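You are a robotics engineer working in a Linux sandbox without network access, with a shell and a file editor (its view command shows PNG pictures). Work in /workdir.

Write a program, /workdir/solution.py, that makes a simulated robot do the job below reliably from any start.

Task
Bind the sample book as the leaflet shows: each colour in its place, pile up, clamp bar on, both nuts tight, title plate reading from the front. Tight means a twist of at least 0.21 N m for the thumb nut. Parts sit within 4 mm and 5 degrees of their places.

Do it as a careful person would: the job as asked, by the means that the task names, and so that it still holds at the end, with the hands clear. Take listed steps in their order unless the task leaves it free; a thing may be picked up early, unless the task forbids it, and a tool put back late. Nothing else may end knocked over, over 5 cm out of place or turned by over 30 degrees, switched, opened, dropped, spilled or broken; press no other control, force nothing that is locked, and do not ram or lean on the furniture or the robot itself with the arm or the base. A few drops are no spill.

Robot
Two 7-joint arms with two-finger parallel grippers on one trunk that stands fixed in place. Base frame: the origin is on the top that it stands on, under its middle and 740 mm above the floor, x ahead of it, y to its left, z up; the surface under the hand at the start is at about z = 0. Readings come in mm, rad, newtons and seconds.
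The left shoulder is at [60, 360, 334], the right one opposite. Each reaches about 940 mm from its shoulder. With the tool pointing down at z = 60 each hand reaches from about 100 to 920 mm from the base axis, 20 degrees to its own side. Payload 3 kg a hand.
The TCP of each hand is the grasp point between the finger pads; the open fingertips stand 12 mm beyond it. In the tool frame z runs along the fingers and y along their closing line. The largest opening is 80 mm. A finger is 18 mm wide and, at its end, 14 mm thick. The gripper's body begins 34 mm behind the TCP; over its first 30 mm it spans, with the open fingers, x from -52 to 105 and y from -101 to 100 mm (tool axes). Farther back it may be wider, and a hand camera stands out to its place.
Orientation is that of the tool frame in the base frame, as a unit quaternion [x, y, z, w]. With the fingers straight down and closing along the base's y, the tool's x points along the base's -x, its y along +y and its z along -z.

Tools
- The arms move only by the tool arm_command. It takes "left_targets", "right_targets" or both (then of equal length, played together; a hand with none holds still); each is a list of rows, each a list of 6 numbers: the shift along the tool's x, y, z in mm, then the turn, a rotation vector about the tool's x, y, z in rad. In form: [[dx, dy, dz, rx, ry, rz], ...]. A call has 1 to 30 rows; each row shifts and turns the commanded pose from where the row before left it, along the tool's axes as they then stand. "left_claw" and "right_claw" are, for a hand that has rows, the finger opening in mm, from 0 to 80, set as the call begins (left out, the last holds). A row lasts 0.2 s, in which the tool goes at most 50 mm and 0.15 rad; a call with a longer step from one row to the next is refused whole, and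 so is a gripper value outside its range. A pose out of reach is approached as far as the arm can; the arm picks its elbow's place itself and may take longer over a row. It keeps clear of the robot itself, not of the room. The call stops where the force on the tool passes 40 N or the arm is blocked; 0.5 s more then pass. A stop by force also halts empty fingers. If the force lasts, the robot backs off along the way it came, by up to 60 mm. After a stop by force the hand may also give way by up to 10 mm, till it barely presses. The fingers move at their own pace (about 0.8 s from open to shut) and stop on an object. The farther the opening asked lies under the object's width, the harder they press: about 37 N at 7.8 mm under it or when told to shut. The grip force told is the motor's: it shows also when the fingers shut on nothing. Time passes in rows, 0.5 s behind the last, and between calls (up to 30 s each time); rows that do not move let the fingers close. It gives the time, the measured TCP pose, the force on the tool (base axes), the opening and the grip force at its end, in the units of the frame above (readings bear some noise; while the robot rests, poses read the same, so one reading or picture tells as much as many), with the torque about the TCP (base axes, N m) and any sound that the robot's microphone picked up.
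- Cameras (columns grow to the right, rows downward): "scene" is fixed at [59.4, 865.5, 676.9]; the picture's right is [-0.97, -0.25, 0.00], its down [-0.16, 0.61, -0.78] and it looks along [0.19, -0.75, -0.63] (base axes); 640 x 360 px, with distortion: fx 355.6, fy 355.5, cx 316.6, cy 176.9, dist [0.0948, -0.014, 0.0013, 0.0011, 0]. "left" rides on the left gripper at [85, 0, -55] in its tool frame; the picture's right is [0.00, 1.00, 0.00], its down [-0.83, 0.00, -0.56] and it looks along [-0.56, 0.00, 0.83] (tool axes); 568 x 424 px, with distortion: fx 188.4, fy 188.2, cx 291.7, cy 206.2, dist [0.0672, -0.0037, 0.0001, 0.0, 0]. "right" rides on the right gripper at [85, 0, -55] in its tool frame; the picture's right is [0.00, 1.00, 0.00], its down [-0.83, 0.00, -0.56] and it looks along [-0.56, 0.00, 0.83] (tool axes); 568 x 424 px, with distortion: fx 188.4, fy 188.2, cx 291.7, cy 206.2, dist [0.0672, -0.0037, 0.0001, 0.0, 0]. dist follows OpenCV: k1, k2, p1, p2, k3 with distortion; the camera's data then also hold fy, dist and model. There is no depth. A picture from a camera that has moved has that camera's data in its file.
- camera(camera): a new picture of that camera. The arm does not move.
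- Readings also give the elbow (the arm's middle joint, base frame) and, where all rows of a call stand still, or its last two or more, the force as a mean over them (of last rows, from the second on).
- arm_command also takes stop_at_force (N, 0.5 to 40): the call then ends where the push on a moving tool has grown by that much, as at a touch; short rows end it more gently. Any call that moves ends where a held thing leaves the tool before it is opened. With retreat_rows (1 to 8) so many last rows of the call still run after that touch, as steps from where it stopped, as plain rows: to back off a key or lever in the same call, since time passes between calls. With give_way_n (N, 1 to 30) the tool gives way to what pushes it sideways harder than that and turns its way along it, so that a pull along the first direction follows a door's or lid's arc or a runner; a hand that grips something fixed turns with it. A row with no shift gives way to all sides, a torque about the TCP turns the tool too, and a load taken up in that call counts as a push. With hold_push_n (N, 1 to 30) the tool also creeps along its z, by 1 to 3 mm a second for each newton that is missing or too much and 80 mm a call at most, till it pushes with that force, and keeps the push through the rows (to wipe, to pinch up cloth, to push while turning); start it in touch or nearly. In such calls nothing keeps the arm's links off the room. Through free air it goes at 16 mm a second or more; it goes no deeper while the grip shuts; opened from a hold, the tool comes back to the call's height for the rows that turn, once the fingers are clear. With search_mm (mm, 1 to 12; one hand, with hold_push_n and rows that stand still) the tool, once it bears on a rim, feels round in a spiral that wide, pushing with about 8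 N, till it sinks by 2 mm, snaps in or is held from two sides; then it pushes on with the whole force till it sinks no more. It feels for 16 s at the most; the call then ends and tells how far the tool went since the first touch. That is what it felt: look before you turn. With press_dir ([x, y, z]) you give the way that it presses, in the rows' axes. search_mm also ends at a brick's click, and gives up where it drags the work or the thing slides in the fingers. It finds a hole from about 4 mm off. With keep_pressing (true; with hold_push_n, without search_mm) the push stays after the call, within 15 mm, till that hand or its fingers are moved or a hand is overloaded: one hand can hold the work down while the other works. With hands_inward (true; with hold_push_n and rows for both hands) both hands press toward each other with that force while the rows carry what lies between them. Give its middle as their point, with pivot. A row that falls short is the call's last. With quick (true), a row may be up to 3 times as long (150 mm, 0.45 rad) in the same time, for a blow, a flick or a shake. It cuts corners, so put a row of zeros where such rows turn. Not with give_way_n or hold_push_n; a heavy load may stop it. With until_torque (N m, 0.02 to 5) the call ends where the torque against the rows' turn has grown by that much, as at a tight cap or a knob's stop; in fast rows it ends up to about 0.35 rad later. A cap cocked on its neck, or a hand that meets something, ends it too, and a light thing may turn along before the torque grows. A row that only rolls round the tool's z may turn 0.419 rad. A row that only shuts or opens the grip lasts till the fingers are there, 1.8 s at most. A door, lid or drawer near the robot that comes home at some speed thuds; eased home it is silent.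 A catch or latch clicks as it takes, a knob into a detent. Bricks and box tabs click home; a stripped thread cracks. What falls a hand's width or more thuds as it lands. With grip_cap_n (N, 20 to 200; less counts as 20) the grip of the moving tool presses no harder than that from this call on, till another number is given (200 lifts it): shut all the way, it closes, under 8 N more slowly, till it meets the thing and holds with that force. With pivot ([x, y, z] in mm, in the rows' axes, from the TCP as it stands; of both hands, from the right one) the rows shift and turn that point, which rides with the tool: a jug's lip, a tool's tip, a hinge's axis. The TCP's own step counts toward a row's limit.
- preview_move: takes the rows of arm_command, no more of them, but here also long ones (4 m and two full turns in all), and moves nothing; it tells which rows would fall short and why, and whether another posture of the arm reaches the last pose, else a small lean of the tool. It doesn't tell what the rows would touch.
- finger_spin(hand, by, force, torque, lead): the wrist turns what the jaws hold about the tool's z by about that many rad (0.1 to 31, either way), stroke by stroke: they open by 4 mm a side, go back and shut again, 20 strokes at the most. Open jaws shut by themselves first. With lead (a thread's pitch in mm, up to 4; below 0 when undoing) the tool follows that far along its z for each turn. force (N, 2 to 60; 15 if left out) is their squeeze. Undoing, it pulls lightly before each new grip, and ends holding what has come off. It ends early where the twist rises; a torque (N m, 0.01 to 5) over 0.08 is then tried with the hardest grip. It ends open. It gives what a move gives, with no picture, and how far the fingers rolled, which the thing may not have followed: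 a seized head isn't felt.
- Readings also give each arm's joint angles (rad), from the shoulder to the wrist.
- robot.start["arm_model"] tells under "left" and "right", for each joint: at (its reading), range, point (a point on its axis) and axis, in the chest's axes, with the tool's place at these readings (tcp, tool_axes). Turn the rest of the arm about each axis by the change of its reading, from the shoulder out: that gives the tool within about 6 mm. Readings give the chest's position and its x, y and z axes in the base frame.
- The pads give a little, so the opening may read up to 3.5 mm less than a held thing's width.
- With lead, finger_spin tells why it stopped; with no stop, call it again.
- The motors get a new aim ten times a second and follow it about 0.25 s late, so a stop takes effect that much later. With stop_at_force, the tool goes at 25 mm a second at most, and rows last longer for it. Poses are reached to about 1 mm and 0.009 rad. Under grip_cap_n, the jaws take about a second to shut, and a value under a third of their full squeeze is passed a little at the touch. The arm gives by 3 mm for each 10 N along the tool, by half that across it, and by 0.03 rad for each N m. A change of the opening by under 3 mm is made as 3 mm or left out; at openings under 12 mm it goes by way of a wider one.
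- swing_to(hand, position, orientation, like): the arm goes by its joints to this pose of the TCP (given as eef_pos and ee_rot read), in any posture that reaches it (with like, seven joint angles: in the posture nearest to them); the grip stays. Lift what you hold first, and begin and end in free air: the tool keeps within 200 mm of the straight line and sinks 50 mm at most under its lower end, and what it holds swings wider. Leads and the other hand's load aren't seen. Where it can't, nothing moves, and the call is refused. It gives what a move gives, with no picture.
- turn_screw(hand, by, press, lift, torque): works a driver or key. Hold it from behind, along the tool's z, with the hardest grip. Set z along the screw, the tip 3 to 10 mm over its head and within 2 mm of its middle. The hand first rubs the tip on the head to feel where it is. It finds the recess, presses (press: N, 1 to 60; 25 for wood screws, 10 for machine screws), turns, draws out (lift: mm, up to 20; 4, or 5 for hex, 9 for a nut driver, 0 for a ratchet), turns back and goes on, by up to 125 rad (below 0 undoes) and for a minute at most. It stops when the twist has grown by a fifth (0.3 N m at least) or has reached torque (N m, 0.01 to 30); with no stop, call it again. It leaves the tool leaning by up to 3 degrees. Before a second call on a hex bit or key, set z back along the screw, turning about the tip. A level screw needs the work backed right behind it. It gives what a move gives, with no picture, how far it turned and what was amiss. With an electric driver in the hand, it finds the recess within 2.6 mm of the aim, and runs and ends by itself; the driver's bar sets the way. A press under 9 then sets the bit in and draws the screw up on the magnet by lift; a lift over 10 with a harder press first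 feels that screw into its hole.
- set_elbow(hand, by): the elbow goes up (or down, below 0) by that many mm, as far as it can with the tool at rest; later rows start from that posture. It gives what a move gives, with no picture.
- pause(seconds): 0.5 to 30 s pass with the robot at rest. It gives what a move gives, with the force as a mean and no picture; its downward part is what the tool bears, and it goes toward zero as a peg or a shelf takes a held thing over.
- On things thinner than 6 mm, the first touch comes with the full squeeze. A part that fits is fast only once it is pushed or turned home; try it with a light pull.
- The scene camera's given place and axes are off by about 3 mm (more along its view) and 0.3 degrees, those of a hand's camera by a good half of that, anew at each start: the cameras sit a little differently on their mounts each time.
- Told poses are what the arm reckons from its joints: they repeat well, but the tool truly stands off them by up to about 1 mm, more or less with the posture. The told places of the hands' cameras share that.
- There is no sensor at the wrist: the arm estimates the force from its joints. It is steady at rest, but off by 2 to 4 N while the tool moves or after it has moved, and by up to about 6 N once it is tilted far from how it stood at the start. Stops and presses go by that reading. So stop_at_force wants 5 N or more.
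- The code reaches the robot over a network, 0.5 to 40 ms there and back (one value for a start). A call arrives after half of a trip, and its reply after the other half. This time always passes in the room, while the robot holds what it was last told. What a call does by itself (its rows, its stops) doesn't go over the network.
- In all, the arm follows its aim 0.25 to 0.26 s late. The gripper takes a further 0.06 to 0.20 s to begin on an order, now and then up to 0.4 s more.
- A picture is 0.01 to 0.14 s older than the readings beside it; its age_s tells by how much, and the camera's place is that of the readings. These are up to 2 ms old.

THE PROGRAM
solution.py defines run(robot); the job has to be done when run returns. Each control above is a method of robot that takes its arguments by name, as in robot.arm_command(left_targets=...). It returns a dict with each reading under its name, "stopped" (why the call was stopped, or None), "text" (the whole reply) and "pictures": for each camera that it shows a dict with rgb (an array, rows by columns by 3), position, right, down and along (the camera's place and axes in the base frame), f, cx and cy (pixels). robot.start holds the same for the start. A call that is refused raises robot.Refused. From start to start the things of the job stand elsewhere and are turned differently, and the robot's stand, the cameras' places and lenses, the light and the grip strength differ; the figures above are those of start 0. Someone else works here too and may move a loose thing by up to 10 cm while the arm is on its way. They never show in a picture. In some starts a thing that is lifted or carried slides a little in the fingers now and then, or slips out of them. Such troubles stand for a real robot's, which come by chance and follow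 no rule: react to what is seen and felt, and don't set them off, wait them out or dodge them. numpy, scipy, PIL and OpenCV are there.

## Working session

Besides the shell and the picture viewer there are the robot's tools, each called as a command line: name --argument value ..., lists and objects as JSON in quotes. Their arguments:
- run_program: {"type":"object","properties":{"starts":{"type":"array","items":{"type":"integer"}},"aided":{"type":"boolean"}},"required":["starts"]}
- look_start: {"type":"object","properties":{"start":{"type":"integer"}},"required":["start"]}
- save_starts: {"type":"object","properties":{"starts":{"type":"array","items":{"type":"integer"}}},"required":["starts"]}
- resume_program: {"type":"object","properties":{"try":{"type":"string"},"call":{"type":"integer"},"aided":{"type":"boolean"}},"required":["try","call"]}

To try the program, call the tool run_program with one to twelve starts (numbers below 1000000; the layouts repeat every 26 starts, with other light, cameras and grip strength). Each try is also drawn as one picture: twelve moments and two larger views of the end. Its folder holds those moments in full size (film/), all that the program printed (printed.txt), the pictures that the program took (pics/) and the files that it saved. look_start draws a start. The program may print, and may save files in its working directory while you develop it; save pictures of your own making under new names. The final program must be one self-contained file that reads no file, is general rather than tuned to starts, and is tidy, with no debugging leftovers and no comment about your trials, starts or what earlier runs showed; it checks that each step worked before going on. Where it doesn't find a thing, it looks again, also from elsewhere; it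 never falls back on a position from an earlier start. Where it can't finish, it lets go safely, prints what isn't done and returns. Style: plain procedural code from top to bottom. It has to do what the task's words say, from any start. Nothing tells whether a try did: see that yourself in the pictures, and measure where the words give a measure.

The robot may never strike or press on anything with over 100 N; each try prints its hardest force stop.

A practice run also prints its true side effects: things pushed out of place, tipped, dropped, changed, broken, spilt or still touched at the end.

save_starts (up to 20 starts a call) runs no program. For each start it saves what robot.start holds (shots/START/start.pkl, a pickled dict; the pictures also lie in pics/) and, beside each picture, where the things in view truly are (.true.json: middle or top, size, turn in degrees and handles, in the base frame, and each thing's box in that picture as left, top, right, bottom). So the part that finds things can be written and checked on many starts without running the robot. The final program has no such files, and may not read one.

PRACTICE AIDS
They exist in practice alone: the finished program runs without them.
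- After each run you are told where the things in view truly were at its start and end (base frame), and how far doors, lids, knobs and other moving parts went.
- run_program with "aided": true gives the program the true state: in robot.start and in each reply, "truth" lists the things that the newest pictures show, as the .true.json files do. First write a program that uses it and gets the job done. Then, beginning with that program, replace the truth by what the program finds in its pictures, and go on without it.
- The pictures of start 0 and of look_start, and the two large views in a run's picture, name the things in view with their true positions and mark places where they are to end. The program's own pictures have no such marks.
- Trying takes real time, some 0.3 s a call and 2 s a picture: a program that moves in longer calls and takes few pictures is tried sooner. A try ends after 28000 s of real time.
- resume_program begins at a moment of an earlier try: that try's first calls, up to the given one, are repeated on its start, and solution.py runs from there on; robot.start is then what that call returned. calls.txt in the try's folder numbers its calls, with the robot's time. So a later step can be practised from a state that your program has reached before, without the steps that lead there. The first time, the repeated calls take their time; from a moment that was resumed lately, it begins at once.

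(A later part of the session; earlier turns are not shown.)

```bash
cd /workdir; wc dev/p1.py dev/p2.py dev/dbg.py; cat dev/p2.py | sed -n 1,420p
```

```text
  556  3985 29822 dev/p1.py
  964  6425 47406 dev/p2.py
  114   889  6754 dev/dbg.py
 1634 11299 83982 total


# ---------------------------------------------------------------- room to move

# The hand without its fingers: body, side box, camera, wrist. Each is x0, x1, y0, y1, z0, z1 in the tool frame.
HAND_BOXES = [(-30, 30, -101, 101, -115, -34), (-52, -30, -20, 20, -90, -50), (30, 112, -20, 20, -100, -50),
              (-65, 65, -65, 65, -260, -115)]
PATIENCE = 700          # seconds that one part may take
LEANS = (0, 8, 15, -8, -15, -22, 23, 30, 40, -26, 47)       # the last two only to turn a nut over
BACK_OFF = 70           # a grip begins and ends this far back along the fingers


def place_of(job, name):
    return job["board"] @ frame(*PARTS[name]["place"])


def top_points(part, pose):
    """Points on a part's top, as rows of x, y, z and a radius of nought."""
    length, width, height = part["size"]
    if part["kind"] == "nut":
        points = np.vstack([ring(14, 12) + [0, 0, height], ring(14, 12) + [0, 0, 5], ring(7, 6)])
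    else:
        points = lattice(np.linspace(-length / 2, length / 2, length // 9 + 1),
                         np.linspace(-width / 2, width / 2, width // 9 + 1), (height,))
    return np.column_stack([moved(pose, points), np.zeros(len(points))])


def obstacles(job, without=None):
    """Everything that a hand must keep off, as balls: rows of x, y, z and radius."""
    def balls(points, radius):
        return np.column_stack([points, np.full(len(points), radius)])

    heights = np.arange(0, 420, 15)
    found = [balls(lattice((60,), (-360, 360), heights), 101), balls(lattice((0,), (0,), heights), 33)]
    if job["board"] is not None:
        posts = [(POST_X, y, z) for y, tip in POSTS for z in np.arange(tip - 3, 10, -6)]
        found += [top_points(BOARD, job["board"]), balls(moved(job["board"], posts), 3)]
    if job["leaflet"] is not None:
        face = np.array([LEAFLET_UP * up + [0, y, 0] for up in np.arange(0, 298, 16.5) for y in range(-210, 211, 15)])
        stand = [(x, y, z) for x, y, z in lattice(range(0, 194, 16), (-210, 210), range(0, 266, 16)) if x > z * 0.51]
        found.append(balls(moved(job["leaflet"], np.vstack([face, stand])), 4))
    found += [top_points(PARTS[name], pose) for name, pose in {**job["loose"], **job["placed"]}.items() if name != without]
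    return np.vstack(found)


def distance_to_boxes(pose, boxes, balls):
    boxes, local = np.array(boxes, float), (balls[:, :3] - pose[:3, 3]) @ pose[:3, :3]
    out = np.maximum(boxes[:, None, ::2] - local, local - boxes[:, None, 1::2])
    return (np.linalg.norm(np.maximum(out, 0), axis=2) + np.minimum(out.max(2), 0) - balls[:, 3]).min(initial=99)


def wrist_of(hand, tool):
    """Where the wrist is with the elbow up."""
    along = tool[:3, 2]
    flange = tool[:3, 3] - 207 * along
    outward = flange - SHOULDER[hand]
    outward -= (outward @ along) * along
    return flange - 88 * outward / np.linalg.norm(outward)


def to_polar(hand, tool):
    """A tool pose about its own shoulder: radius, bearing, height, turn of the wrist, lean."""
    x, y = tool[:2, 3] - SHOULDER[hand][:2]
    bearing = np.degrees(np.arctan2(y, x))
    turn = wrap(yaw_of(tool) - bearing, -180 - 45 * SIDE[hand])
    return np.array([np.hypot(x, y), bearing, tool[2, 3], turn, np.degrees(np.arctan2(tool[2, 0], -tool[2, 2]))])


def from_polar(hand, polar):
    radius, bearing, height, turn, lean = polar
    x, y, _ = SHOULDER[hand] + moved(frame(yaw=bearing), [radius, 0, 0])
    return tool_pose((x, y, height), bearing + turn, lean)


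def in_reach(hand, tool, slack=0):
    stretch = np.linalg.norm(wrist_of(hand, tool) - SHOULDER[hand])
    turn = to_polar(hand, tool)[3] * SIDE[hand]
    return 213 - slack < stretch < 700 + slack and -195 - slack < turn < 105 + slack


def clearance(job, hand, tool, gap, balls, load=None):
    """The least room between the hand, its forearm or its load and the things around.
    load is a part and its pose in the tool frame."""
    boxes = HAND_BOXES + [(*box[:5], min(box[5], 8.5)) for box in finger_boxes(gap)]     # the tips may come near a surface
    near = balls[np.linalg.norm(balls[:, :3] - moved(tool, [0, 0, -100]), axis=1) < 200 + balls[:, 3]]
    corners = moved(tool, np.vstack([box_corners(box) for box in HAND_BOXES]))
    room = min(distance_to_boxes(tool, boxes, near), corners[:, 2].min())
    if load is not None:
        slim = np.column_stack([near[:, :3], near[:, 3].clip(0, 70)])
        room = min(room, distance_to_boxes(tool @ load[1], [part_box(load[0])], slim))
        corners = np.vstack([corners, moved(tool @ load[1], box_corners(part_box(load[0])))])
    if job["table"] is not None:
        low = corners[corners[:, 2] < 280]
        room = min(room, job["table"][0] + 405 - corners[:, 0].max(), 690 - np.abs(low[:, 1] - job["table"][1]).max(initial=0))
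    wrist = wrist_of(hand, tool)
    half = np.linalg.norm(wrist - SHOULDER[hand]) / 2
    elbow = (wrist + SHOULDER[hand]) / 2 + [0, 0, np.sqrt(max(355 ** 2 - half ** 2, 0))]
    tall = balls[(balls[:, 2] > 100) & (balls[:, 3] < 10), :3]
    for share in (0, 0.2, 0.4):
        room = min(room, np.linalg.norm(tall - wrist - share * (elbow - wrist), axis=1).min(initial=999) - 75)
    return room


# ---------------------------------------------------------------- moving

def tool_now(job, hand):
    pose = frame(*job["reading"][hand + "_eef_pos"])
    pose[:3, :3] = Rotation.from_quat(job["reading"][hand + "_ee_rot"]).as_matrix()
    return pose


def gap_now(job, hand):
    return job["reading"][hand + "_finger_gap"]


def rows_through(poses, pace, turn=0.14):
    rows = []
    for start, end in zip(poses, poses[1:]):
        shift = start[:3, :3].T @ (end[:3, 3] - start[:3, 3])
        spin = Rotation.from_matrix(start[:3, :3].T @ end[:3, :3]).as_rotvec()
        count = int(np.ceil(max(1, np.linalg.norm(shift) / pace, np.linalg.norm(spin) / turn)))
        for k in range(count):
            step = Rotation.from_rotvec(-spin * k / count).apply(shift / count)
            rows.append([float(value) for value in (*step, *spin / count)])
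    return rows


def close_by(one, two):
    return np.linalg.norm((one - two)[:3, 3]) < 8 and np.abs(one - two)[:3, :3].max() < 0.1


def command(job, hand, rows, **options):
    """Play rows; False if the arm was stopped or fell short on the way."""
    for first in range(0, len(rows), 30):
        aim = tool_now(job, hand)
        for row in rows[first:first + 30]:
            aim = aim @ nudge([*row[:3], *np.degrees(row[3:])])
        try:
            job["reading"] = job["robot"].arm_command(**{hand + "_targets": rows[first:first + 30]}, **options)
        except job["robot"].Refused:
            return False
        if job["reading"]["stopped"] or not close_by(tool_now(job, hand), aim):
            return False
    return True


def move(job, hand, poses, pace=45.0, **options):
    """Go through the poses in straight lines, pace mm in each row."""
    return command(job, hand, rows_through([tool_now(job, hand), *poses], pace), **options)


def shift(job, hand, by, pace=20.0, **options):
    return move(job, hand, [frame(*by) @ tool_now(job, hand)], pace, **options)


def settle(job, hand, goal):
    """Go to a nearby pose and take out what the arm falls short by."""
    for _ in range(4):
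        if not move(job, hand, [goal], 15):
            return False
        left = inverse(goal) @ tool_now(job, hand)
        if np.linalg.norm(moved(left, ring(40, 4))[:, :2] - ring(40, 4)[:, :2], axis=1).max() < 0.55:
            break
    return True


def set_fingers(job, hand, gap):
    command(job, hand, [[0.0] * 6], **{hand + "_claw": float(np.clip(gap, 0, 80))})


def arm_can(job, hand, poses):
    """Whether the arm itself can go through these poses from where it is."""
    rows = rows_through([tool_now(job, hand), *poses], 4000, 7)
    try:
        return "every row is in reach" in job["robot"].preview_move(**{hand + "_targets": rows})["text"]
    except job["robot"].Refused:
        return False


def sweep(hand, corners):
    """Poses a row apart along a chain of polar poses."""
    poses = []
    for start, end in zip(corners, corners[1:]):
        step = end - start
        length = np.linalg.norm([step[0], step[2], np.radians(step[1]) * max(start[0], end[0])])
        count = int(np.ceil(max(length / 40, np.hypot(step[1] + step[3], step[4]) / 7.5)))
        poses += [from_polar(hand, start + step * k / count) for k in range(1, count + 1)]
    return poses


def routes(hand, start, goal):
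    """Chains of polar poses from start to goal, the lowest first. Where an end lies round the trunk,
    the arm stretches on the way there if it can, since its elbow then swings out to the right side."""
    round_trunk = [end[1] * SIDE[hand] < -68 for end in (start, goal)]
    for stretched in [round_trunk, (False, False)][:1 + any(round_trunk)]:
        for floor, inner, outer in ((0, 0, 999), (125, 0, 999), (125, 380, 999), (125, 380, 420), (200, 380, 420),
                                    (330, 330, 999), (330, 380, 420)):
            legs = []
            for end, stretch in zip((start, goal), stretched):
                radius, bearing, abreast = end[0], end[1], -58 * SIDE[hand]
                bends = [(radius, bearing), (max(radius, 570), abreast)] if stretch else []
                bends.append((np.clip(radius, inner, outer), abreast if stretch else bearing))
                legs.append([end] + [np.array([*bend, max(end[2], floor), *end[3:]]) for bend in bends])
            yield legs[0] + legs[1][::-1]


def travel(job, hand, goal, load=None, then=(), without=None):
    """Take the hand to a pose in free air by the lowest clear way, if it can go on from there through then.
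    False if there is no such way or the arm was stopped."""
    now, balls, gap = tool_now(job, hand), obstacles(job, without), gap_now(job, hand)
    room = min(12, clearance(job, hand, now, gap, balls, load) - 1, clearance(job, hand, goal, gap, balls, load) - 1)
    for corners in routes(hand, to_polar(hand, now), to_polar(hand, goal)):
        poses = sweep(hand, corners) + [goal]
        if (all(in_reach(hand, pose, 8) for pose in poses[2:])
                and all(clearance(job, hand, pose, gap, balls, load) >= room for pose in poses)
                and arm_can(job, hand, poses[::-(len(poses) // 24 + 1)][::-1] + list(then))):
            return move(job, hand, poses)
    return False


def park(job, hand):
    """Put an empty hand out of the way, high up at its own side, with the elbow up."""
    goal = from_polar(hand, (400, 62 * SIDE[hand], 340, 0, 0))
    if close_by(tool_now(job, hand), goal):
        return
    arrived = travel(job, hand, goal) or move(job, hand, [tool_now(job, hand) @ frame(z=-60)], 20) and travel(job, hand, goal)
    if arrived and job["reading"][hand + "_elbow"][2] < 600:
        with contextlib.suppress(job["robot"].Refused):
            job["reading"] = job["robot"].set_elbow(hand=hand, by=300)


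def other(hand):
    return "left" if hand == "right" else "right"


# ---------------------------------------------------------------- looking

SURVEY = ((400, 60, 340, 0, 35), (420, 22, 340, 0, 30), (500, 8, 350, 0, 8), (420, -22, 340, 0, 30), (420, -62, 340, 0, 30))
SECOND_SURVEY = ((380, 35, 330, -70, 25), (560, 25, 330, -90, 25), (520, -5, 330, -150, 30), (380, -5, 330, -70, 25),
                 (400, -45, 330, -120, 25), (480, -50, 330, 20, 10))
SURE = {"swatch": 1.05, "bar": 1.35, "nut": 1.35, "plate": 1.15, "board": 1.2}     # least trust for a finding to count


def look(job, hand):
    picture = job["robot"].camera(camera=hand)["pictures"][hand]
    return make_view(picture, tool_now(job, hand), gap_now(job, hand), job["mount"][hand])


def tour(job, stops):
    """Pictures from a row of high poses, by one hand after the other: a list of (hand, view)."""
    views = []
    for hand, side in SIDE.items():
        park(job, other(hand))
        for stop in stops:
            if travel(job, hand, from_polar(hand, np.array(stop) * [1, side, 1, side, 1])):
                views.append((hand, look(job, hand)))
    return views


def on_this_table(job, pose):
    return (np.abs(pose[:2, 3] - job["table"]) < (400, 600)).all()


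def on_table(view, pose):
    """A pose that is near the table, moved along the line of sight to lie flat on it."""
    eye = view["pose"][:3, 3]
    x, y, _ = eye + (pose[:3, 3] - eye) * eye[2] / (eye[2] - pose[2, 3])
    return frame(x, y, 0, yaw_of(pose))


def perches(job, view, nut):
    """The upright poses on the table or on the book in which a nut shows where this one does."""
    eye, middle = view["pose"][:3, 3], moved(nut, NUT_MIDDLE)
    tops = np.vstack([top_points(BOARD, job["board"])] + [top_points(PARTS[name], pose) for name, pose in job["placed"].items()])
    poses, gaps = [], []
    for floor in range(70):
        x, y, _ = eye + (middle - eye) * (eye[2] - floor - 7.5) / (eye[2] - middle[2])
        poses.append(frame(x, y, floor))
        gaps.append(abs(floor - tops[np.hypot(tops[:, 0] - x, tops[:, 1] - y) < 7, 2].max(initial=0)))
    return [pose for pose, gap in zip(poses, gaps) if gap <= max(min(gaps), 0.5)]


def spot_nuts(job, hand, view, ground, name):
    """Nuts in a view, whichever way up they lie. Where that is in doubt, upright and as last seen count for more."""
    found = []
    for score, guess in search(ground, PARTS[name], 4):
        for near in perches(job, view, guess) if score > 0.3 and on_this_table(job, guess) else ():
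            for agreed, pose in fit_nut(view, job["tint"][hand], near):
                as_before = any(np.linalg.norm((last - pose)[:3, 3]) < 12 and abs(tilt_of(last) - tilt_of(pose)) < 10
                                for last in job["loose"].values())
                if agreed > 0.65:
                    found.append((1 + agreed + 0.02 * (tilt_of(pose) < 1) + 0.05 * as_before, name, pose))
    return found


def spot(job, hand, view, names, centre=None):
    """What one view shows of the named parts that lie flat on the table: a list of (trust, name, pose)."""
    view = hide(view, leaflet_corners(job["leaflet"]))
    for name, pose in job["placed"].items():
        view = hide(view, moved(pose, box_corners(part_box(PARTS[name]))), 1)
    ground = ground_map(view, view["pose"][:3, 3] if centre is None else centre, job["tint"][hand])
    found = []
    for name in names:
        part = PARTS[name]
        if part["kind"] == "nut" and "clamp bar" in job["placed"]:      # no loose swatch is left to be taken for one
            found += spot_nuts(job, hand, view, ground, name)
            continue
        for score, pose in search(ground, part, 4 if part["kind"] == "nut" else 1):
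            if score > 0.5 and on_this_table(job, pose):
                pose, agreed = fit(view, part, pose, (5, 5, 2, 0.5, 0.5, 5))
                beside_board = (np.abs(moved(inverse(job["board"]), pose[:3, 3])) * 2 > BOARD["size"])[:2].any()
                if score * (1 + agreed) > SURE[part["kind"]] and abs(pose[2, 3]) < 4.5 and beside_board:
                    found.append((score * (1 + agreed), name, on_table(view, pose)))
    return found


def spot_askew(job, hand, view, name, centre):
    """As spot, for one part that may have fallen onto other things."""
    part, found = PARTS[name], []
    view = hide(view, leaflet_corners(job["leaflet"]))
    for twin, pose in {**job["loose"], **job["placed"]}.items():
        if twin != name and PARTS[twin]["kind"] == part["kind"] == "nut":
            view = hide(view, moved(pose, box_corners(part_box(part))), 1)
    ground = ground_map(view, centre, job["tint"][hand])
    for score, pose in search_askew(ground, part) + ([(0.7, job["loose"][name])] if name in job["loose"] else []):
        if score > 0.35 and on_this_table(job, pose):
            pose, agreed = fit(view, part, pose, (10, 10, 12, 6, 6, 6), (8, 5, 3, 1.5, 1.5))
            if agreed > 0.55 and pose[2, 3] > -4 and tilt_of(pose) < 50:
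                if part["kind"] == "nut":
                    pose = min(perches(job, view, pose), key=lambda near: abs(near[2, 3] - pose[2, 3]))
                level = pose[2, 3] < 3 and tilt_of(pose) < 4
                found.append((0.5 * score + 1.2 * agreed, name, on_table(view, pose) if level else pose))
    return found + (spot_nuts(job, hand, view, ground, name) if part["kind"] == "nut" else [])


def record(job, findings):
    """Enter the most trusted finding of each part; the two nuts are alike, so each keeps to its nearest."""
    done = set()
    for _, name, pose in sorted(findings, key=lambda finding: -finding[0]):
        if PARTS[name]["kind"] == "nut":
            nuts = [nut for nut in PARTS if PARTS[nut]["kind"] == "nut" and nut not in job["placed"]]
            name = min(nuts, key=lambda nut: np.linalg.norm((job["loose"][nut] - pose)[:2, 3]) if nut in job["loose"] else 25)
        if name not in done:
            done.add(name)
            job["loose"][name] = pose
    return done


def wanted(job):
    return [name for name in PARTS if name not in job["placed"]]


def survey(job, views):
    job["loose"] = {}
    record(job, [finding for hand, view in views for finding in spot(job, hand, view, wanted(job))])


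def find_board(job, hand, view):
    """The board's pose in one view with the trust in it."""
    score, pose = search(ground_map(view, view["pose"][:2, 3], job["tint"][hand]), BOARD)[0]
    pose, agreed = fit(view, BOARD, pose, (8, 8, 2, 0.3, 0.3, 5))
    return score * (1 + agreed), pose


def get_bearings(job):
    """Raise the hands, find the board and the leaflet, calibrate both cameras and find the parts."""
    for hand in SIDE:
        x, _, z = tool_now(job, hand)[:3, 3]
        shift(job, hand, (0, 0, max(380 - z, 0)), 40)
        shift(job, hand, (min(520 - x, 0), 0, 0), 40)
        set_fingers(job, hand, 80)
    for hand in ("left", "right", "left"):
        park(job, hand)
    views = []
    for stops in (SURVEY, SECOND_SURVEY):
        views += tour(job, stops)
        job["tint"] = {hand: table_tint([view for seer, view in views if seer == hand]) for hand in SIDE}
        trust, board = max((find_board(job, hand, view) for hand, view in views), key=lambda finding: finding[0])
        job["leaflet"] = find_leaflet([view for _, view in views], board)
        if trust > SURE["board"] and job["leaflet"] is not None:
            break
    else:
        return False
    job["board"], job["table"] = board, board[:2, 3].copy()
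    for hand in ("right", "left"):
        park(job, other(hand))
        above, turned = to_polar(hand, tool_pose((*job["table"], 190), 0)), []
        for turn in (60, -30, -120):
            if travel(job, hand, from_polar(hand, (*above[:3], turn * SIDE[hand], 0))):
                turned.append(look(job, hand))
        if len(turned) < 2:
            return False
        job["mount"][hand], job["board"] = calibrate(turned, job["board"])
    survey(job, [(hand, dict(view, pose=view["told"] @ job["mount"][hand])) for hand, view in views])
    return True


def see(job, hand, name, centre):
    """Take a picture and enter what it shows. False if the named part is not among that."""
    view = look(job, hand)
    findings = spot(job, hand, view, wanted(job), centre)
    if name not in record(job, [finding for finding in findings if finding[0] > 1.55]):
        if name not in record(job, findings + spot_askew(job, hand, view, name, centre)):
            return False
    if PARTS[name]["kind"] == "plate":
        both_ways = [by_title(view, job["loose"][name] @ frame(yaw=turn)) for turn in (0, 180)]
        job["loose"][name] = max(both_ways, key=lambda pose: lettering(view, pose))
    return True


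def look_for(job, name):
    """Look for a part that is not where it was: from above its last place, over the board, then all over the table."""
    for last in (job["loose"].pop(name, job["board"]), job["board"]):
        hand = "left" if last[1, 3] > 0 else "right"
        park(job, other(hand))
        radius, bearing = to_polar(hand, last)[:2]
        for turn, height in ((0, 190), (-90, 190), (70, 200), (-160, 290)):
            polar = (np.clip(radius, 360, 520), bearing, height + max(360 - radius, 0) / 3, turn * SIDE[hand], 15)
            if travel(job, hand, from_polar(hand, polar)) and see(job, hand, name, last[:2, 3]):
                return True
```

```bash
cd /workdir; sed -n 420,964p dev/p2.py
```

```text
                return True
    views = []
    for stops in (SURVEY, SECOND_SURVEY):
        views += tour(job, stops)
        survey(job, views)
        if name in job["loose"]:
            return True
    return False


# ---------------------------------------------------------------- choosing a grip

def grip_pose(part, along, turn, lean):
    """The tool's pose in a part's frame, with the fingertips just above its underside."""
    tips = 5.0 if part["kind"] == "plate" else 2.0
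    return tool_pose((along, 0, tips + 12 * np.cos(np.radians(lean)) + 9 * abs(np.sin(np.radians(lean)))), turn, lean)


def nut_grip(pose, turn, lean):
    """The tool's pose in a nut's frame, over the middle of its head however it lies."""
    x, y, z = moved(pose, NUT_HEAD)
    floor = pose[2, 3] - resting_nut(0, 0, 0, 0, tilt_of(pose))[2, 3]
    height = max(z + 5, floor + grip_pose(PARTS["first nut"], 0, 0, lean)[2, 3])
    return inverse(pose) @ tool_pose((x, y, height), yaw_of(pose) + turn, lean)


def tilt_left(grip):
    """How far a part in this grip is still tipped when the hand leans as far as it may over the table."""
    lean = wrap(np.degrees(np.arctan2(grip[2, 0], -grip[2, 2])), -170)
    return np.clip(lean, min(LEANS), max(LEANS)) - lean


def seat_for(job, name, hand, grip):
    """The pose in which this hand, with this grip, can set the part in its place; None if it cannot."""
    part, balls = PARTS[name], obstacles(job, name)
    if part["kind"] == "nut":
        upright = tilt_of(grip) > 176 and job["loose"][name][2, 3] < 2      # only on the table is that told for sure
        return place_of(job, name) @ frame(yaw=-yaw_of(grip)) if upright else None
    for turn in (0, 180) if part["kind"] == "bar" else (0,):
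        seat = place_of(job, name) @ frame(yaw=turn)
        poses = [frame(z=2) @ seat @ grip, frame(z=95 - seat[2, 3]) @ seat @ grip, viewing_pose(job, seat @ grip, seat)]
        if all(in_reach(hand, pose, -5) and clearance(job, hand, pose, part["size"][1] + 8, balls) > 0.3 for pose in poses):
            return seat
    return None


def viewing_pose(job, tool, seat):
    """The tool, turned as it will be at the seat, over the board where its camera sees all four edges."""
    pose = frame(z=98 - seat[2, 3]) @ tool
    camera = moved(pose, [85, 0, -55])
    ahead = pose[:3, :3] @ [-0.56, 0, 0.83]
    aim = camera + ahead * (camera[2] - BOARD_TOP) / -ahead[2]
    return frame(*(job["board"][:2, 3] - aim[:2])) @ pose


def strain(hand, tool):
    """A small cost for a far reach or a much turned wrist."""
    radius, _, _, turn, _ = to_polar(hand, tool)
    return max(radius - 450, 0) / 250 + abs(turn) / 250


def grips(job, name, pose):
    """Ways to take a part that lies at pose, the best first: (hand, grip, finger gap, None)."""
    part, balls = PARTS[name], obstacles(job, name)
    length, width, _ = part["size"]
    if part["kind"] == "nut":
        turns = range(0, 360, 15 if abs(pose[2, 2]) > 0.99 else 180)
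        ways = [(abs(lean) / 8, nut_grip(pose, turn, lean)) for turn in turns for lean in LEANS]
        ways = [(cost + abs(tilt_left(grip)) / 2, grip) for cost, grip in ways]
    else:
        ways = [(abs(lean) / 8 + 3 * abs(share), grip_pose(part, share * (length / 2 - 11), turn, lean))
                for turn, lean, share in itertools.product((0, 180), LEANS[:-2], np.linspace(-1, 1, 9))]
    ways = [(cost, grip) for cost, grip in ways if moved(pose @ grip, [0, 0, -207])[0] > 40]      # not from behind the trunk
    options = [(cost + strain(hand, pose @ grip), hand, grip) for hand in SIDE for cost, grip in ways
               if in_reach(hand, pose @ grip) and in_reach(hand, pose @ grip @ frame(z=-BACK_OFF))]
    for spare, room in ((20, 5), (12, 3), (7, 1.2)):
        for cost, hand, grip in sorted(options, key=lambda option: option[0]):
            if (cost < 2 or spare < 20) and all(
                    clearance(job, hand, pose @ grip @ frame(z=-back), width + spare, balls) > room for back in (0, 25, BACK_OFF)):
                yield hand, grip, width + spare, None


def shoved(part, pose, contact, way, distance):
    """The poses, 5 mm apart, through which a part slides when a fingertip pushes its contact point along the way."""
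    drag = (0.4 * np.hypot(*part["size"][:2])) ** 2
    arm, way, poses = np.array([-contact[1], contact[0]]), pose[:2, :2] @ way[:2], []
    for _ in range(distance // 5):
        slide = np.linalg.solve(np.eye(2) + np.outer(arm, arm) / drag, 5 * way @ pose[:2, :2])
        pose = pose @ frame(*slide, 0, np.degrees(arm @ slide / drag))
        poses.append(pose)
    return poses


def fingertip_poses(job, name, pose, contact, inward):
    """How shut fingers can stand beside a point of a part's side: (hand, tool in the part's frame), the best first."""
    options, balls = [], obstacles(job)
    for hand, turn, lean in itertools.product(SIDE, range(0, 360, 30), (0, 15, 30, 40, -12, -22)):
        ahead, aside = np.abs(inward @ frame(yaw=turn)[:3, :2])
        tip = contact - inward * (ahead * (9 + abs(lean) / 5) + 14.5 * aside + 6) + [0, 0, 3 + abs(lean) / 7]
        touch = tool_pose(tip, turn, lean) @ frame(z=-12)
        if all(in_reach(hand, tool) and clearance(job, hand, tool, 0, balls) > 3
               for tool in (pose @ touch @ frame(z=-back) for back in (0, 25, BACK_OFF))):
            options.append((abs(lean) / 15 + (turn % 90 > 0) + strain(hand, pose @ touch), hand, touch))
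    return [option[1:] for option in sorted(options, key=lambda option: option[0])]


def shoves(job, name, pose):
    """Ways to push a part out of a tight spot, the most helpful first: (hand, tool in the part's frame, 0, stroke)."""
    part, balls = PARTS[name], obstacles(job, name)
    slim = np.column_stack([balls[:, :3], balls[:, 3].clip(0, 85)])
    tall = slim[slim[:, 2] > 30]
    half, box = np.array(part["size"]) / 2, [(*part_box(part)[:4], 3, 40)]
    room, options = min(distance_to_boxes(pose, box, slim) - 1, 3), []
    for axis, sign, share in itertools.product((0, 1), (1, -1), (0, 1, -1)):
        inward = np.eye(3)[axis] * sign
        contact = np.eye(3)[1 - axis] * share * (half[1 - axis] - 12) - inward * half[axis]
        stances = [] if share and half[1 - axis] < 20 else fingertip_poses(job, name, pose, contact, inward)
        for slant, distance in itertools.product((0, 28, -28), (25, 50, 80)):
            stroke = moved(frame(yaw=slant), inward) * (distance + 6)
            path = shoved(part, pose, contact, stroke / (distance + 6), distance)
            able = [(hand, touch, 0, stroke) for hand, touch in stances if all(
                in_reach(hand, tool) and clearance(job, hand, tool, 0, balls) > 3 for tool in
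                (pose @ frame(*stroke * far) @ touch @ frame(z=-back) for far in (1, 0.5) for back in (0, BACK_OFF)))]
            if (able and all(distance_to_boxes(each, box, slim) > room for each in path) and path[-1][0, 3] > min(pose[0, 3], 120)
                    and (np.abs(path[-1][:2, 3] - job["table"]) < (340, 540)).all()):
                freedom = sum(gap - part["size"][1] > 8 for _, _, gap, _ in itertools.islice(grips(job, name, path[-1]), 20))
                space = (np.linalg.norm(tall[:, :2] - path[-1][:2, 3], axis=1) - tall[:, 3]).min()
                options.append((distance / 20 + abs(slant) / 14 - freedom - min(space, 150) / 6, able[:3]))
    for _, able in sorted(options, key=lambda option: option[0]):
        yield from able


def free_spots(job, name, hand, grip):
    """Poses on the bare table, the nearest first, where this hand can lay the part down and then take it well."""
    part, balls = PARTS[name], obstacles(job, name)
    here = tool_now(job, hand) @ inverse(grip)
    spots = [moved(frame(*SHOULDER[hand][:2], 0, bearing), [radius, 0, 0])
             for radius in range(330, 600, 35) for bearing in range(-75, 76, 6)]
    rest, level = frame(), grip_pose(part, 0, yaw_of(grip), 0)
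    if part["kind"] == "nut":
        rest = resting_nut(0, 0, 0, yaw_of(grip), tilt_left(grip)) @ frame(yaw=-yaw_of(grip))
        tips = moved(rest @ grip, lattice((-9, 9), (0,), (12,)))[:, 2].min()
        rest = frame(z=max(3 - tips, 0)) @ rest
    for x, y, _ in sorted(spots, key=lambda point: np.linalg.norm(point[:2] - here[:2, 3])):
        for turn in (0, 45, -45, 90, -90) if abs(y - job["table"][1]) < 500 else ():
            pose = frame(x, y, 0, yaw_of(tool_now(job, hand)) - yaw_of(grip) + turn)
            if distance_to_boxes(pose, [(*part_box(part)[:5], 90)], balls) > 28 and all(
                    in_reach(hand, tool, -10) and clearance(job, hand, tool, 80, balls) > 6
                    for each in (rest @ grip, level) for tool in (pose @ each, pose @ each @ frame(z=-BACK_OFF))):
                if part["kind"] == "nut" or any(seat_for(job, name, *plan[:2]) is not None for plan in itertools.islice(grips(job, name, pose), 10)):
                    yield pose @ rest


# ---------------------------------------------------------------- taking and laying down

def holds(job, hand, name):
    """Whether the fingers stand as far apart as this part is wide; a nut may be held any way round."""
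    width = PARTS[name]["size"][1]
    return (8 if PARTS[name]["kind"] == "nut" else width - 4) < gap_now(job, hand) < width + 3


def reach_for(job, name, hemmed_in):
    """Bring a hand to where a grip of the part begins. Grips that can go straight to the seat come first,
    then any grip, then a shove; none is tried more than twice. Returns that plan, or None."""
    pose = job["loose"][name]
    direct = (plan for plan in grips(job, name, pose) if seat_for(job, name, *plan[:2]) is not None)
    choices = [direct, grips(job, name, pose), shoves(job, name, pose)]
    for plans in choices[::-1] if hemmed_in else choices:
        fresh = (plan for plan in plans if sum(close_by(pose @ plan[1], tool) for tool in job["tried"]) < 2)
        for hand, grip, gap, stroke in itertools.islice(fresh, 25):
            park(job, other(hand))
            onward = [pose @ grip] + ([] if stroke is None else [pose @ frame(*stroke) @ grip])
            if travel(job, hand, pose @ grip @ frame(z=-BACK_OFF), then=onward):
                job["tried"].append(pose @ grip)
                return hand, grip, gap, stroke
    return None


def turned_like(name, pose, planned):
    """The pose of a nut or the bar, which are the same when turned, nearest to the planned one."""
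    if PARTS[name]["kind"] == "nut" and pose[:3, 2] @ planned[:3, 2] > 0.96:
        return frame(*moved(pose, NUT_MIDDLE) - moved(planned, NUT_MIDDLE)) @ planned
    if PARTS[name]["kind"] == "bar":
        return pose @ frame(yaw=180 * round(wrap(yaw_of(planned) - yaw_of(pose)) / 180))
    return pose


def in_place(job, name, pose):
    """Whether a part at this pose is in its place. For a nut it is enough to be on its post."""
    off = inverse(place_of(job, name)) @ turned_like(name, pose, place_of(job, name))
    if PARTS[name]["kind"] == "nut":
        return np.linalg.norm(off[:3, 3]) < 10
    return np.linalg.norm(off[:3, 3]) < (3 if PARTS[name]["kind"] == "plate" else 4.5) and tilt_of(off) < 3.5 and abs(yaw_of(off)) < 4


def upside_down(job, hand, tool, gap):
    """Pinch a nut near its top before the tool goes down to grip it: is the thin collar there?"""
    move(job, hand, [tool @ frame(z=-8.5)], 4, stop_at_force=7)
    set_fingers(job, hand, 0)
    collar = 8 < gap_now(job, hand) < 18
    set_fingers(job, hand, gap)
    return collar


def take(job, name):
    """Pick a loose part up. Returns the hand and its grip, or None if that failed."""
    misses_in_a_row = 0
    while job["reading"]["clock"] < job["deadline"] and not in_place(job, name, job["loose"][name]):
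        planned = job["loose"][name]
        plan = reach_for(job, name, misses_in_a_row >= 2)
        if plan is None:
            job["tried"] = []
            for hand in SIDE:
                park(job, hand)
            look_for(job, name)
            return None
        hand, grip, gap, stroke = plan
        if not see(job, hand, name, planned[:2, 3]):
            if not look_for(job, name):
                return None
            park(job, other(hand))
            if np.linalg.norm((job["loose"][name] - planned)[:3, 3]) > 5 or not travel(job, hand, planned @ grip @ frame(z=-BACK_OFF)):
                continue
        job["loose"][name] = pose = turned_like(name, job["loose"][name], planned)
        change, tool = inverse(planned) @ pose, pose @ grip
        if (np.linalg.norm(change[:3, 3]) > 8 or abs(yaw_of(change)) > 6 or tilt_of(change) > 8 or in_place(job, name, pose)
                or clearance(job, hand, tool, gap, obstacles(job, name)) < 0.5):
            continue
        set_fingers(job, hand, gap)
        arrived = move(job, hand, [tool @ frame(z=-BACK_OFF), tool @ frame(z=-28)], 20, stop_at_force=12) and settle(job, hand, tool @ frame(z=-22))
        if (arrived and stroke is None and PARTS[name]["kind"] == "nut" and seat_for(job, name, hand, grip) is not None
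                and upside_down(job, hand, tool, gap)):
            job["loose"][name] = resting_nut(*pose[:3, 3], 0, 180)
            let_go(job, hand, gap)
            continue
        arrived = arrived and move(job, hand, [tool], 4, stop_at_force=7)
        if arrived and stroke is None:
            set_fingers(job, hand, 0)
            if holds(job, hand, name):
                return lift(job, hand, name, pose)
        elif arrived:
            move(job, hand, [pose @ frame(*stroke) @ grip], 5, stop_at_force=12)
            shift(job, hand, -5 * pose[:3, :3] @ stroke / np.linalg.norm(stroke), 5)
        let_go(job, hand, gap)
        misses_in_a_row = misses_in_a_row + 1 if stroke is None else 0
        if not see(job, hand, name, pose[:2, 3]) and not look_for(job, name):
            return None
    return None


def lift(job, hand, name, pose):
    """Lift a gripped part from its pose, straight up if it lies on other things.
    Returns the hand and its grip, or None if the part fell."""
    tool = tool_now(job, hand)
    on_top = moved(pose, [0, 0, PARTS[name]["size"][2] / 2])[2] > 14
    move(job, hand, [frame(z=4) @ tool, frame(z=85) @ tool if on_top else tool @ frame(z=-BACK_OFF)], 15)
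    if holds(job, hand, name):
        return hand, inverse(pose) @ tool
    look_below(job, hand, name)
    return None


def look_below(job, hand, name):
    """Open a hand that has lost its part, and look for that below it."""
    job["loose"][name] = frame(*tool_now(job, hand)[:2, 3])
    let_go(job, hand, 80)
    look_for(job, name)


def let_go(job, hand, gap):
    """Open the fingers to the gap, draw back along them, and open wide."""
    set_fingers(job, hand, gap)
    move(job, hand, [tool_now(job, hand) @ frame(z=-BACK_OFF)], 15)
    set_fingers(job, hand, 80)


def lay_down(job, hand, name, grip):
    """Lay a held part on the bare table, or back where it came from, and see how it lies."""
    for pose in [*itertools.islice(free_spots(job, name, hand, grip), 12), job["loose"][name]]:
        if travel(job, hand, pose @ grip @ frame(z=-BACK_OFF), (PARTS[name], inverse(grip)), [pose @ grip], name):
            move(job, hand, [frame(z=20) @ pose @ grip], 15)
            move(job, hand, [frame(z=-2) @ pose @ grip], 3, stop_at_force=6)
        if pose is job["loose"][name] or tool_now(job, hand)[2, 3] < (pose @ grip)[2, 3] + 10 or not holds(job, hand, name):
            break
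    job["loose"][name] = pose = tool_now(job, hand) @ inverse(grip)
    let_go(job, hand, PARTS[name]["size"][1] + 14)
    if not see(job, hand, name, pose[:2, 3]):
        look_for(job, name)


# ---------------------------------------------------------------- setting parts in their places

def fit_board(job, view, guess, least):
    """Bring the board's pose up to date from a view over it and a guess, if at least this share of its edges agrees."""
    level = frame(*guess[:2, 3], 0, yaw_of(guess))
    for name in job["placed"]:
        view = hide(view, moved(level @ frame(*PARTS[name]["place"]), box_corners(part_box(PARTS[name]))), 2)
    board, agreed = fit(view, BOARD, level, (5, 5, 1.5, 0.12, 0.12, 3))
    if agreed < least:
        return False
    job["board"] = board
    job["placed"] = {name: place_of(job, name) for name in job["placed"]}
    return True


def board_views(job, hand):
    """Views of the board from one side after another with an empty hand; each brings its pose up to date."""
    for yaw, height in ((0, 165), (-70, 165), (40, 165), (-30, 260)):
        if travel(job, hand, tool_pose((*job["board"][:2, 3], height), yaw * SIDE[hand])):
            view = look(job, hand)
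            found = find_board(job, hand, view)[1]
            if any(fit_board(job, view, guess, 0.7) for guess in (job["board"], found, found @ frame(-8), found @ frame(8))):
                yield view


def fit_held(view, name, grip):
    """The pose of a held part, which may have slid or tipped in the fingers; None if it cannot be made out."""
    part, best = PARTS[name], (None, 0.5)
    spread, enough = ((1.5, 1.5, 3, 1, 1, 1), 0.6) if part["kind"] == "nut" else ((4, 1.5, 3, 0.5, 4, 1.5), 0.8)
    slips = lattice((0, 4, -4), (0, 4, 8), (0, 6, -6, 13, -13, 22, -22))
    for slide, sag, tip in slips[np.argsort(np.abs(slips) @ [1.5, 1, 1])]:
        guess = frame(z=-sag) @ view["tool"] @ nudge([slide, 0, 0, 0, tip, 0]) @ inverse(grip)
        pose, agreed = fit_closely(view, part, guess, spread)
        slid = np.linalg.norm(moved(pose, grip[:3, 3]) - view["tool"][:3, 3])
        best = max(best, (pose, agreed - 0.015 * slid), key=lambda entry: entry[1])
        if best[1] > enough:
            break
    return best[0]


def line_up(job, hand, name, grip):
    """Carry a part over the board and measure both in one picture. Returns the true grip and the seat, or None."""
    part = PARTS[name]
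    seat = seat_for(job, name, hand, grip)
    if seat is None or not travel(job, hand, viewing_pose(job, seat @ grip, seat), (part, inverse(grip)), without=name):
        return None
    view = look(job, hand)
    pose = fit_held(view, name, grip) if holds(job, hand, name) else None
    if pose is None or not fit_board(job, hide(view, moved(pose, box_corners(part_box(part))), 4), job["board"], 0.55):
        return None
    if part["kind"] == "nut":
        pose = view["tool"] @ frame(*moved(inverse(view["tool"]), pose[:3, 3])) @ nudge([0, 0, 0, 0, 180, 0])
    grip = inverse(pose) @ view["tool"]
    seat = seat_for(job, name, hand, grip)
    return None if seat is None else (grip, seat)


def sink(job, hand, goal, depth, pace, force):
    """Go down to so many mm above a pose, or till something is in the way. Returns the height left."""
    move(job, hand, [frame(z=depth) @ goal], pace, stop_at_force=force)
    return (tool_now(job, hand) - goal)[2, 3]


TRIES = np.vstack([np.zeros((1, 3)), ring(1.4, 6)[[3, 0, 4, 1, 2, 5]], ring(2.7, 12)[[6, 0, 7, 1, 5, 11, 8, 2, 4, 10, 3, 9]]])


def feel_in(job, hand, name, goal, top, through):
    """Dip a held part toward the goal at one spot after another, from above the height top,
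    till it gets below the height through. Returns the goal as it was found, or None."""
    for x, y, _ in TRIES:
        aim = frame(x, y) @ goal
        if not settle(job, hand, frame(z=top + 5) @ aim) or not holds(job, hand, name):
            return None
        height = sink(job, hand, aim, through - 4, 2, 6)
        if height < through:
            return aim
        shift(job, hand, (0, 0, top + 5 - height), 5)
    return None


def thread_on(job, hand, name, grip, seat):
    """Lower a swatch or the bar over its posts. False if its holes did not find them."""
    tips = [job["board"][2, 3] + tip - seat[2, 3] for tip in sorted({tip for _, tip in POSTS})]
    aim = feel_in(job, hand, name, seat @ grip, tips[1], tips[0] - 4)
    if aim is None:
        return False
    if any(sink(job, hand, aim, -2, 4, force) < 3 for force in (7, 12, 16)):
        return True
    move(job, hand, [frame(z=tips[1] + 5) @ aim], 5)
    return False


def set_on_post(job, hand, name, grip, seat):
    """Set a nut over the tip of its post, down to where the thread begins."""
    tip = job["board"][2, 3] + POST_TOP - seat[2, 3]
    return feel_in(job, hand, name, seat @ grip, tip, tip - 4) is not None


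def set_in_pocket(job, hand, name, grip, seat):
    """Feel how high the plate stands on the pocket's rim, then find where it sinks in."""
    beside = frame(4) @ seat @ grip
    if not (move(job, hand, [frame(z=25) @ beside], 20) and settle(job, hand, frame(z=12) @ beside)):
        return False
    rim = sink(job, hand, beside, -1, 2, 6)
    shift(job, hand, (0, 0, 5), 5)
    if feel_in(job, hand, name, seat @ grip, rim, rim - 3) is not None:
        return True
    shift(job, hand, (0, 0, 70))
    return False


def put_in(job, hand, name, grip):
    """Set a held part in its place. Returns its pose there, still in the fingers; or None, with the hand empty."""
    lower = {"nut": set_on_post, "plate": set_in_pocket}.get(PARTS[name]["kind"], thread_on)
    needs_new_grip = seat_for(job, name, hand, grip) is None
    for _ in range(3):
        lined = line_up(job, hand, name, grip)
        if lined is None:
            break
        grip, seat = lined
        if move(job, hand, [frame(z=92 - seat[2, 3]) @ seat @ grip], 25) and lower(job, hand, name, grip, seat):
            return tool_now(job, hand) @ inverse(grip)
        if not holds(job, hand, name):
            break
    if not holds(job, hand, name):
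        look_below(job, hand, name)
        return None
    lay_down(job, hand, name, grip)
    if not needs_new_grip:
        park(job, other(hand))
        next(board_views(job, hand), None)
    return None


def sits(job, hand, name):
    """Look, if need be from several sides, whether a part lies in its place."""
    for view in board_views(job, hand):
        pose, agreed = fit_closely(view, PARTS[name], place_of(job, name), (3, 3, 1, 1, 1, 2))
        if agreed > 0.55 and in_place(job, name, pose):
            return True
    return False


# ---------------------------------------------------------------- tightening

def twist_now(job, hand):
    return job["reading"][hand + "_ft_torque"][2]


def stroke_start(hand, nut, above=0):
    """The tool round a nut on its post, with the wrist wound back."""
    return from_polar(hand, (*to_polar(hand, nut)[:2], BAR_SEAT + 30 + above, 95, 0))


def come_round(job, name):
    """Bring open fingers down round a nut that is on its post. Returns the hand, or None."""
    for hand in SIDE:
        park(job, other(hand))
        if travel(job, hand, stroke_start(hand, place_of(job, name), 40)):
            set_fingers(job, hand, 44)
            if shift(job, hand, (0, 0, -40), 5, stop_at_force=7):
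                return hand
            let_go(job, hand, 44)
    return None


def draw_tight(job, hand, free):
    """Turn a nut on in small steps and read the twist, counted from free, which it reads while a nut runs freely.
    The readings are noisy, so they must pass the mark by more the fewer they are. A weak grip gives its most
    twist as it climbs from the flats of the head, which forces the fingers apart; that counts without a margin."""
    twists, gaps = [], []
    for _ in range(26):
        command(job, hand, [[0, 0, 0, 0, 0, 0.04]])
        twists.append(twist_now(job, hand) - free)
        gaps.append(gap_now(job, hand))
        if any(np.mean(twists[-count:]) > TIGHT + 0.2 / np.sqrt(count) for count in range(3, len(twists) + 1)):
            return True
        lowest = np.argmin(gaps)
        if gaps[-1] > gaps[lowest] + 1.3 and len(twists) > lowest + 4 and np.convolve(twists[lowest:], np.ones(4) / 4, "valid").max() > TIGHT:
            return True
        if len(twists) > 6 and np.ptp(gaps) < 0.4 and np.mean(twists[-4:]) < 0.1:
            break
    return False


def tighten(job, hand, name, pose):
    """Run a nut down its thread, stroke by stroke, till it takes the twist. The hand bears down as it turns,
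    so that the board stays put. False if the twist never came or the nut was not there."""
    start, free, turned = stroke_start(hand, pose), [], 0
    press, ease = [[0, 0, 2, 0, 0, 0]] * 2, [[0, 0, -4, 0, 0, 0]]
    while turned < 11 * 360:
        set_fingers(job, hand, 40)
        command(job, hand, [[0, 0, 0, 0, 0, np.radians(to_polar(hand, tool_now(job, hand))[3] - 95) / 12]] * 12)
        settle(job, hand, start)
        set_fingers(job, hand, 0)
        if not holds(job, hand, name):
            return False
        if command(job, hand, press + [[0, 0, 0, 0, 0, 0.2]] * 12 + ease, until_torque=0.25):
            free.append(twist_now(job, hand))
        else:
            command(job, hand, [[0, 0, (tool_now(job, hand) - start)[2, 3] / 2 + 2, 0, 0, 0]] * 2)
            tight = draw_tight(job, hand, np.median(free) if free else 0.05)
            command(job, hand, ease)
            if tight:
                return True
        turned += max(95 - to_polar(hand, tool_now(job, hand))[3], 60)
    return False


# ---------------------------------------------------------------- the job

def fit_part(job, name):
    """Take one part, set it in its place and see that it is there, and tight if it is a nut."""
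    nut = PARTS[name]["kind"] == "nut"
    job["deadline"], job["tried"] = job["reading"]["clock"] + PATIENCE, []
    while job["reading"]["clock"] < job["deadline"] and (name in job["loose"] or look_for(job, name)):
        if not in_place(job, name, job["loose"][name]):
            hand, grip = take(job, name) or (None, None)
            pose = hand and put_in(job, hand, name, grip)
        elif nut:
            hand = come_round(job, name)
            pose = hand and place_of(job, name)
        else:
            return True
        if pose is None:
            continue
        job["loose"][name] = place_of(job, name)
        tight = nut and tighten(job, hand, name, pose)
        let_go(job, hand, PARTS[name]["size"][1] + 9)
        seen = sits(job, hand, name)
        if tight or seen and not nut:
            return True
        if seen:
            job["loose"][name] = place_of(job, name)
        elif not look_for(job, name) and not nut:
            job["faults"].append(name + " went in by touch, but is not seen in its place")
            return True
    return False


def run(robot):
    job = dict(robot=robot, reading=robot.start, mount={hand: np.eye(4) for hand in SIDE}, tint={},
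               board=None, leaflet=None, table=None, loose={}, placed={}, faults=[], tried=[], deadline=0)
    if not get_bearings(job):
        print("Not done: the board or the leaflet was not found, so nothing is bound.")
        return
    for name in PARTS:
        if not fit_part(job, name):
            break
        job["loose"].pop(name, None)
        job["placed"][name] = place_of(job, name)
    for hand in SIDE:
        park(job, hand)
    faults = job["faults"] + [name + " is not in" for name in wanted(job)]
    print("Not done: " + "; ".join(faults) + "." if faults else "The sample book is bound.")
```

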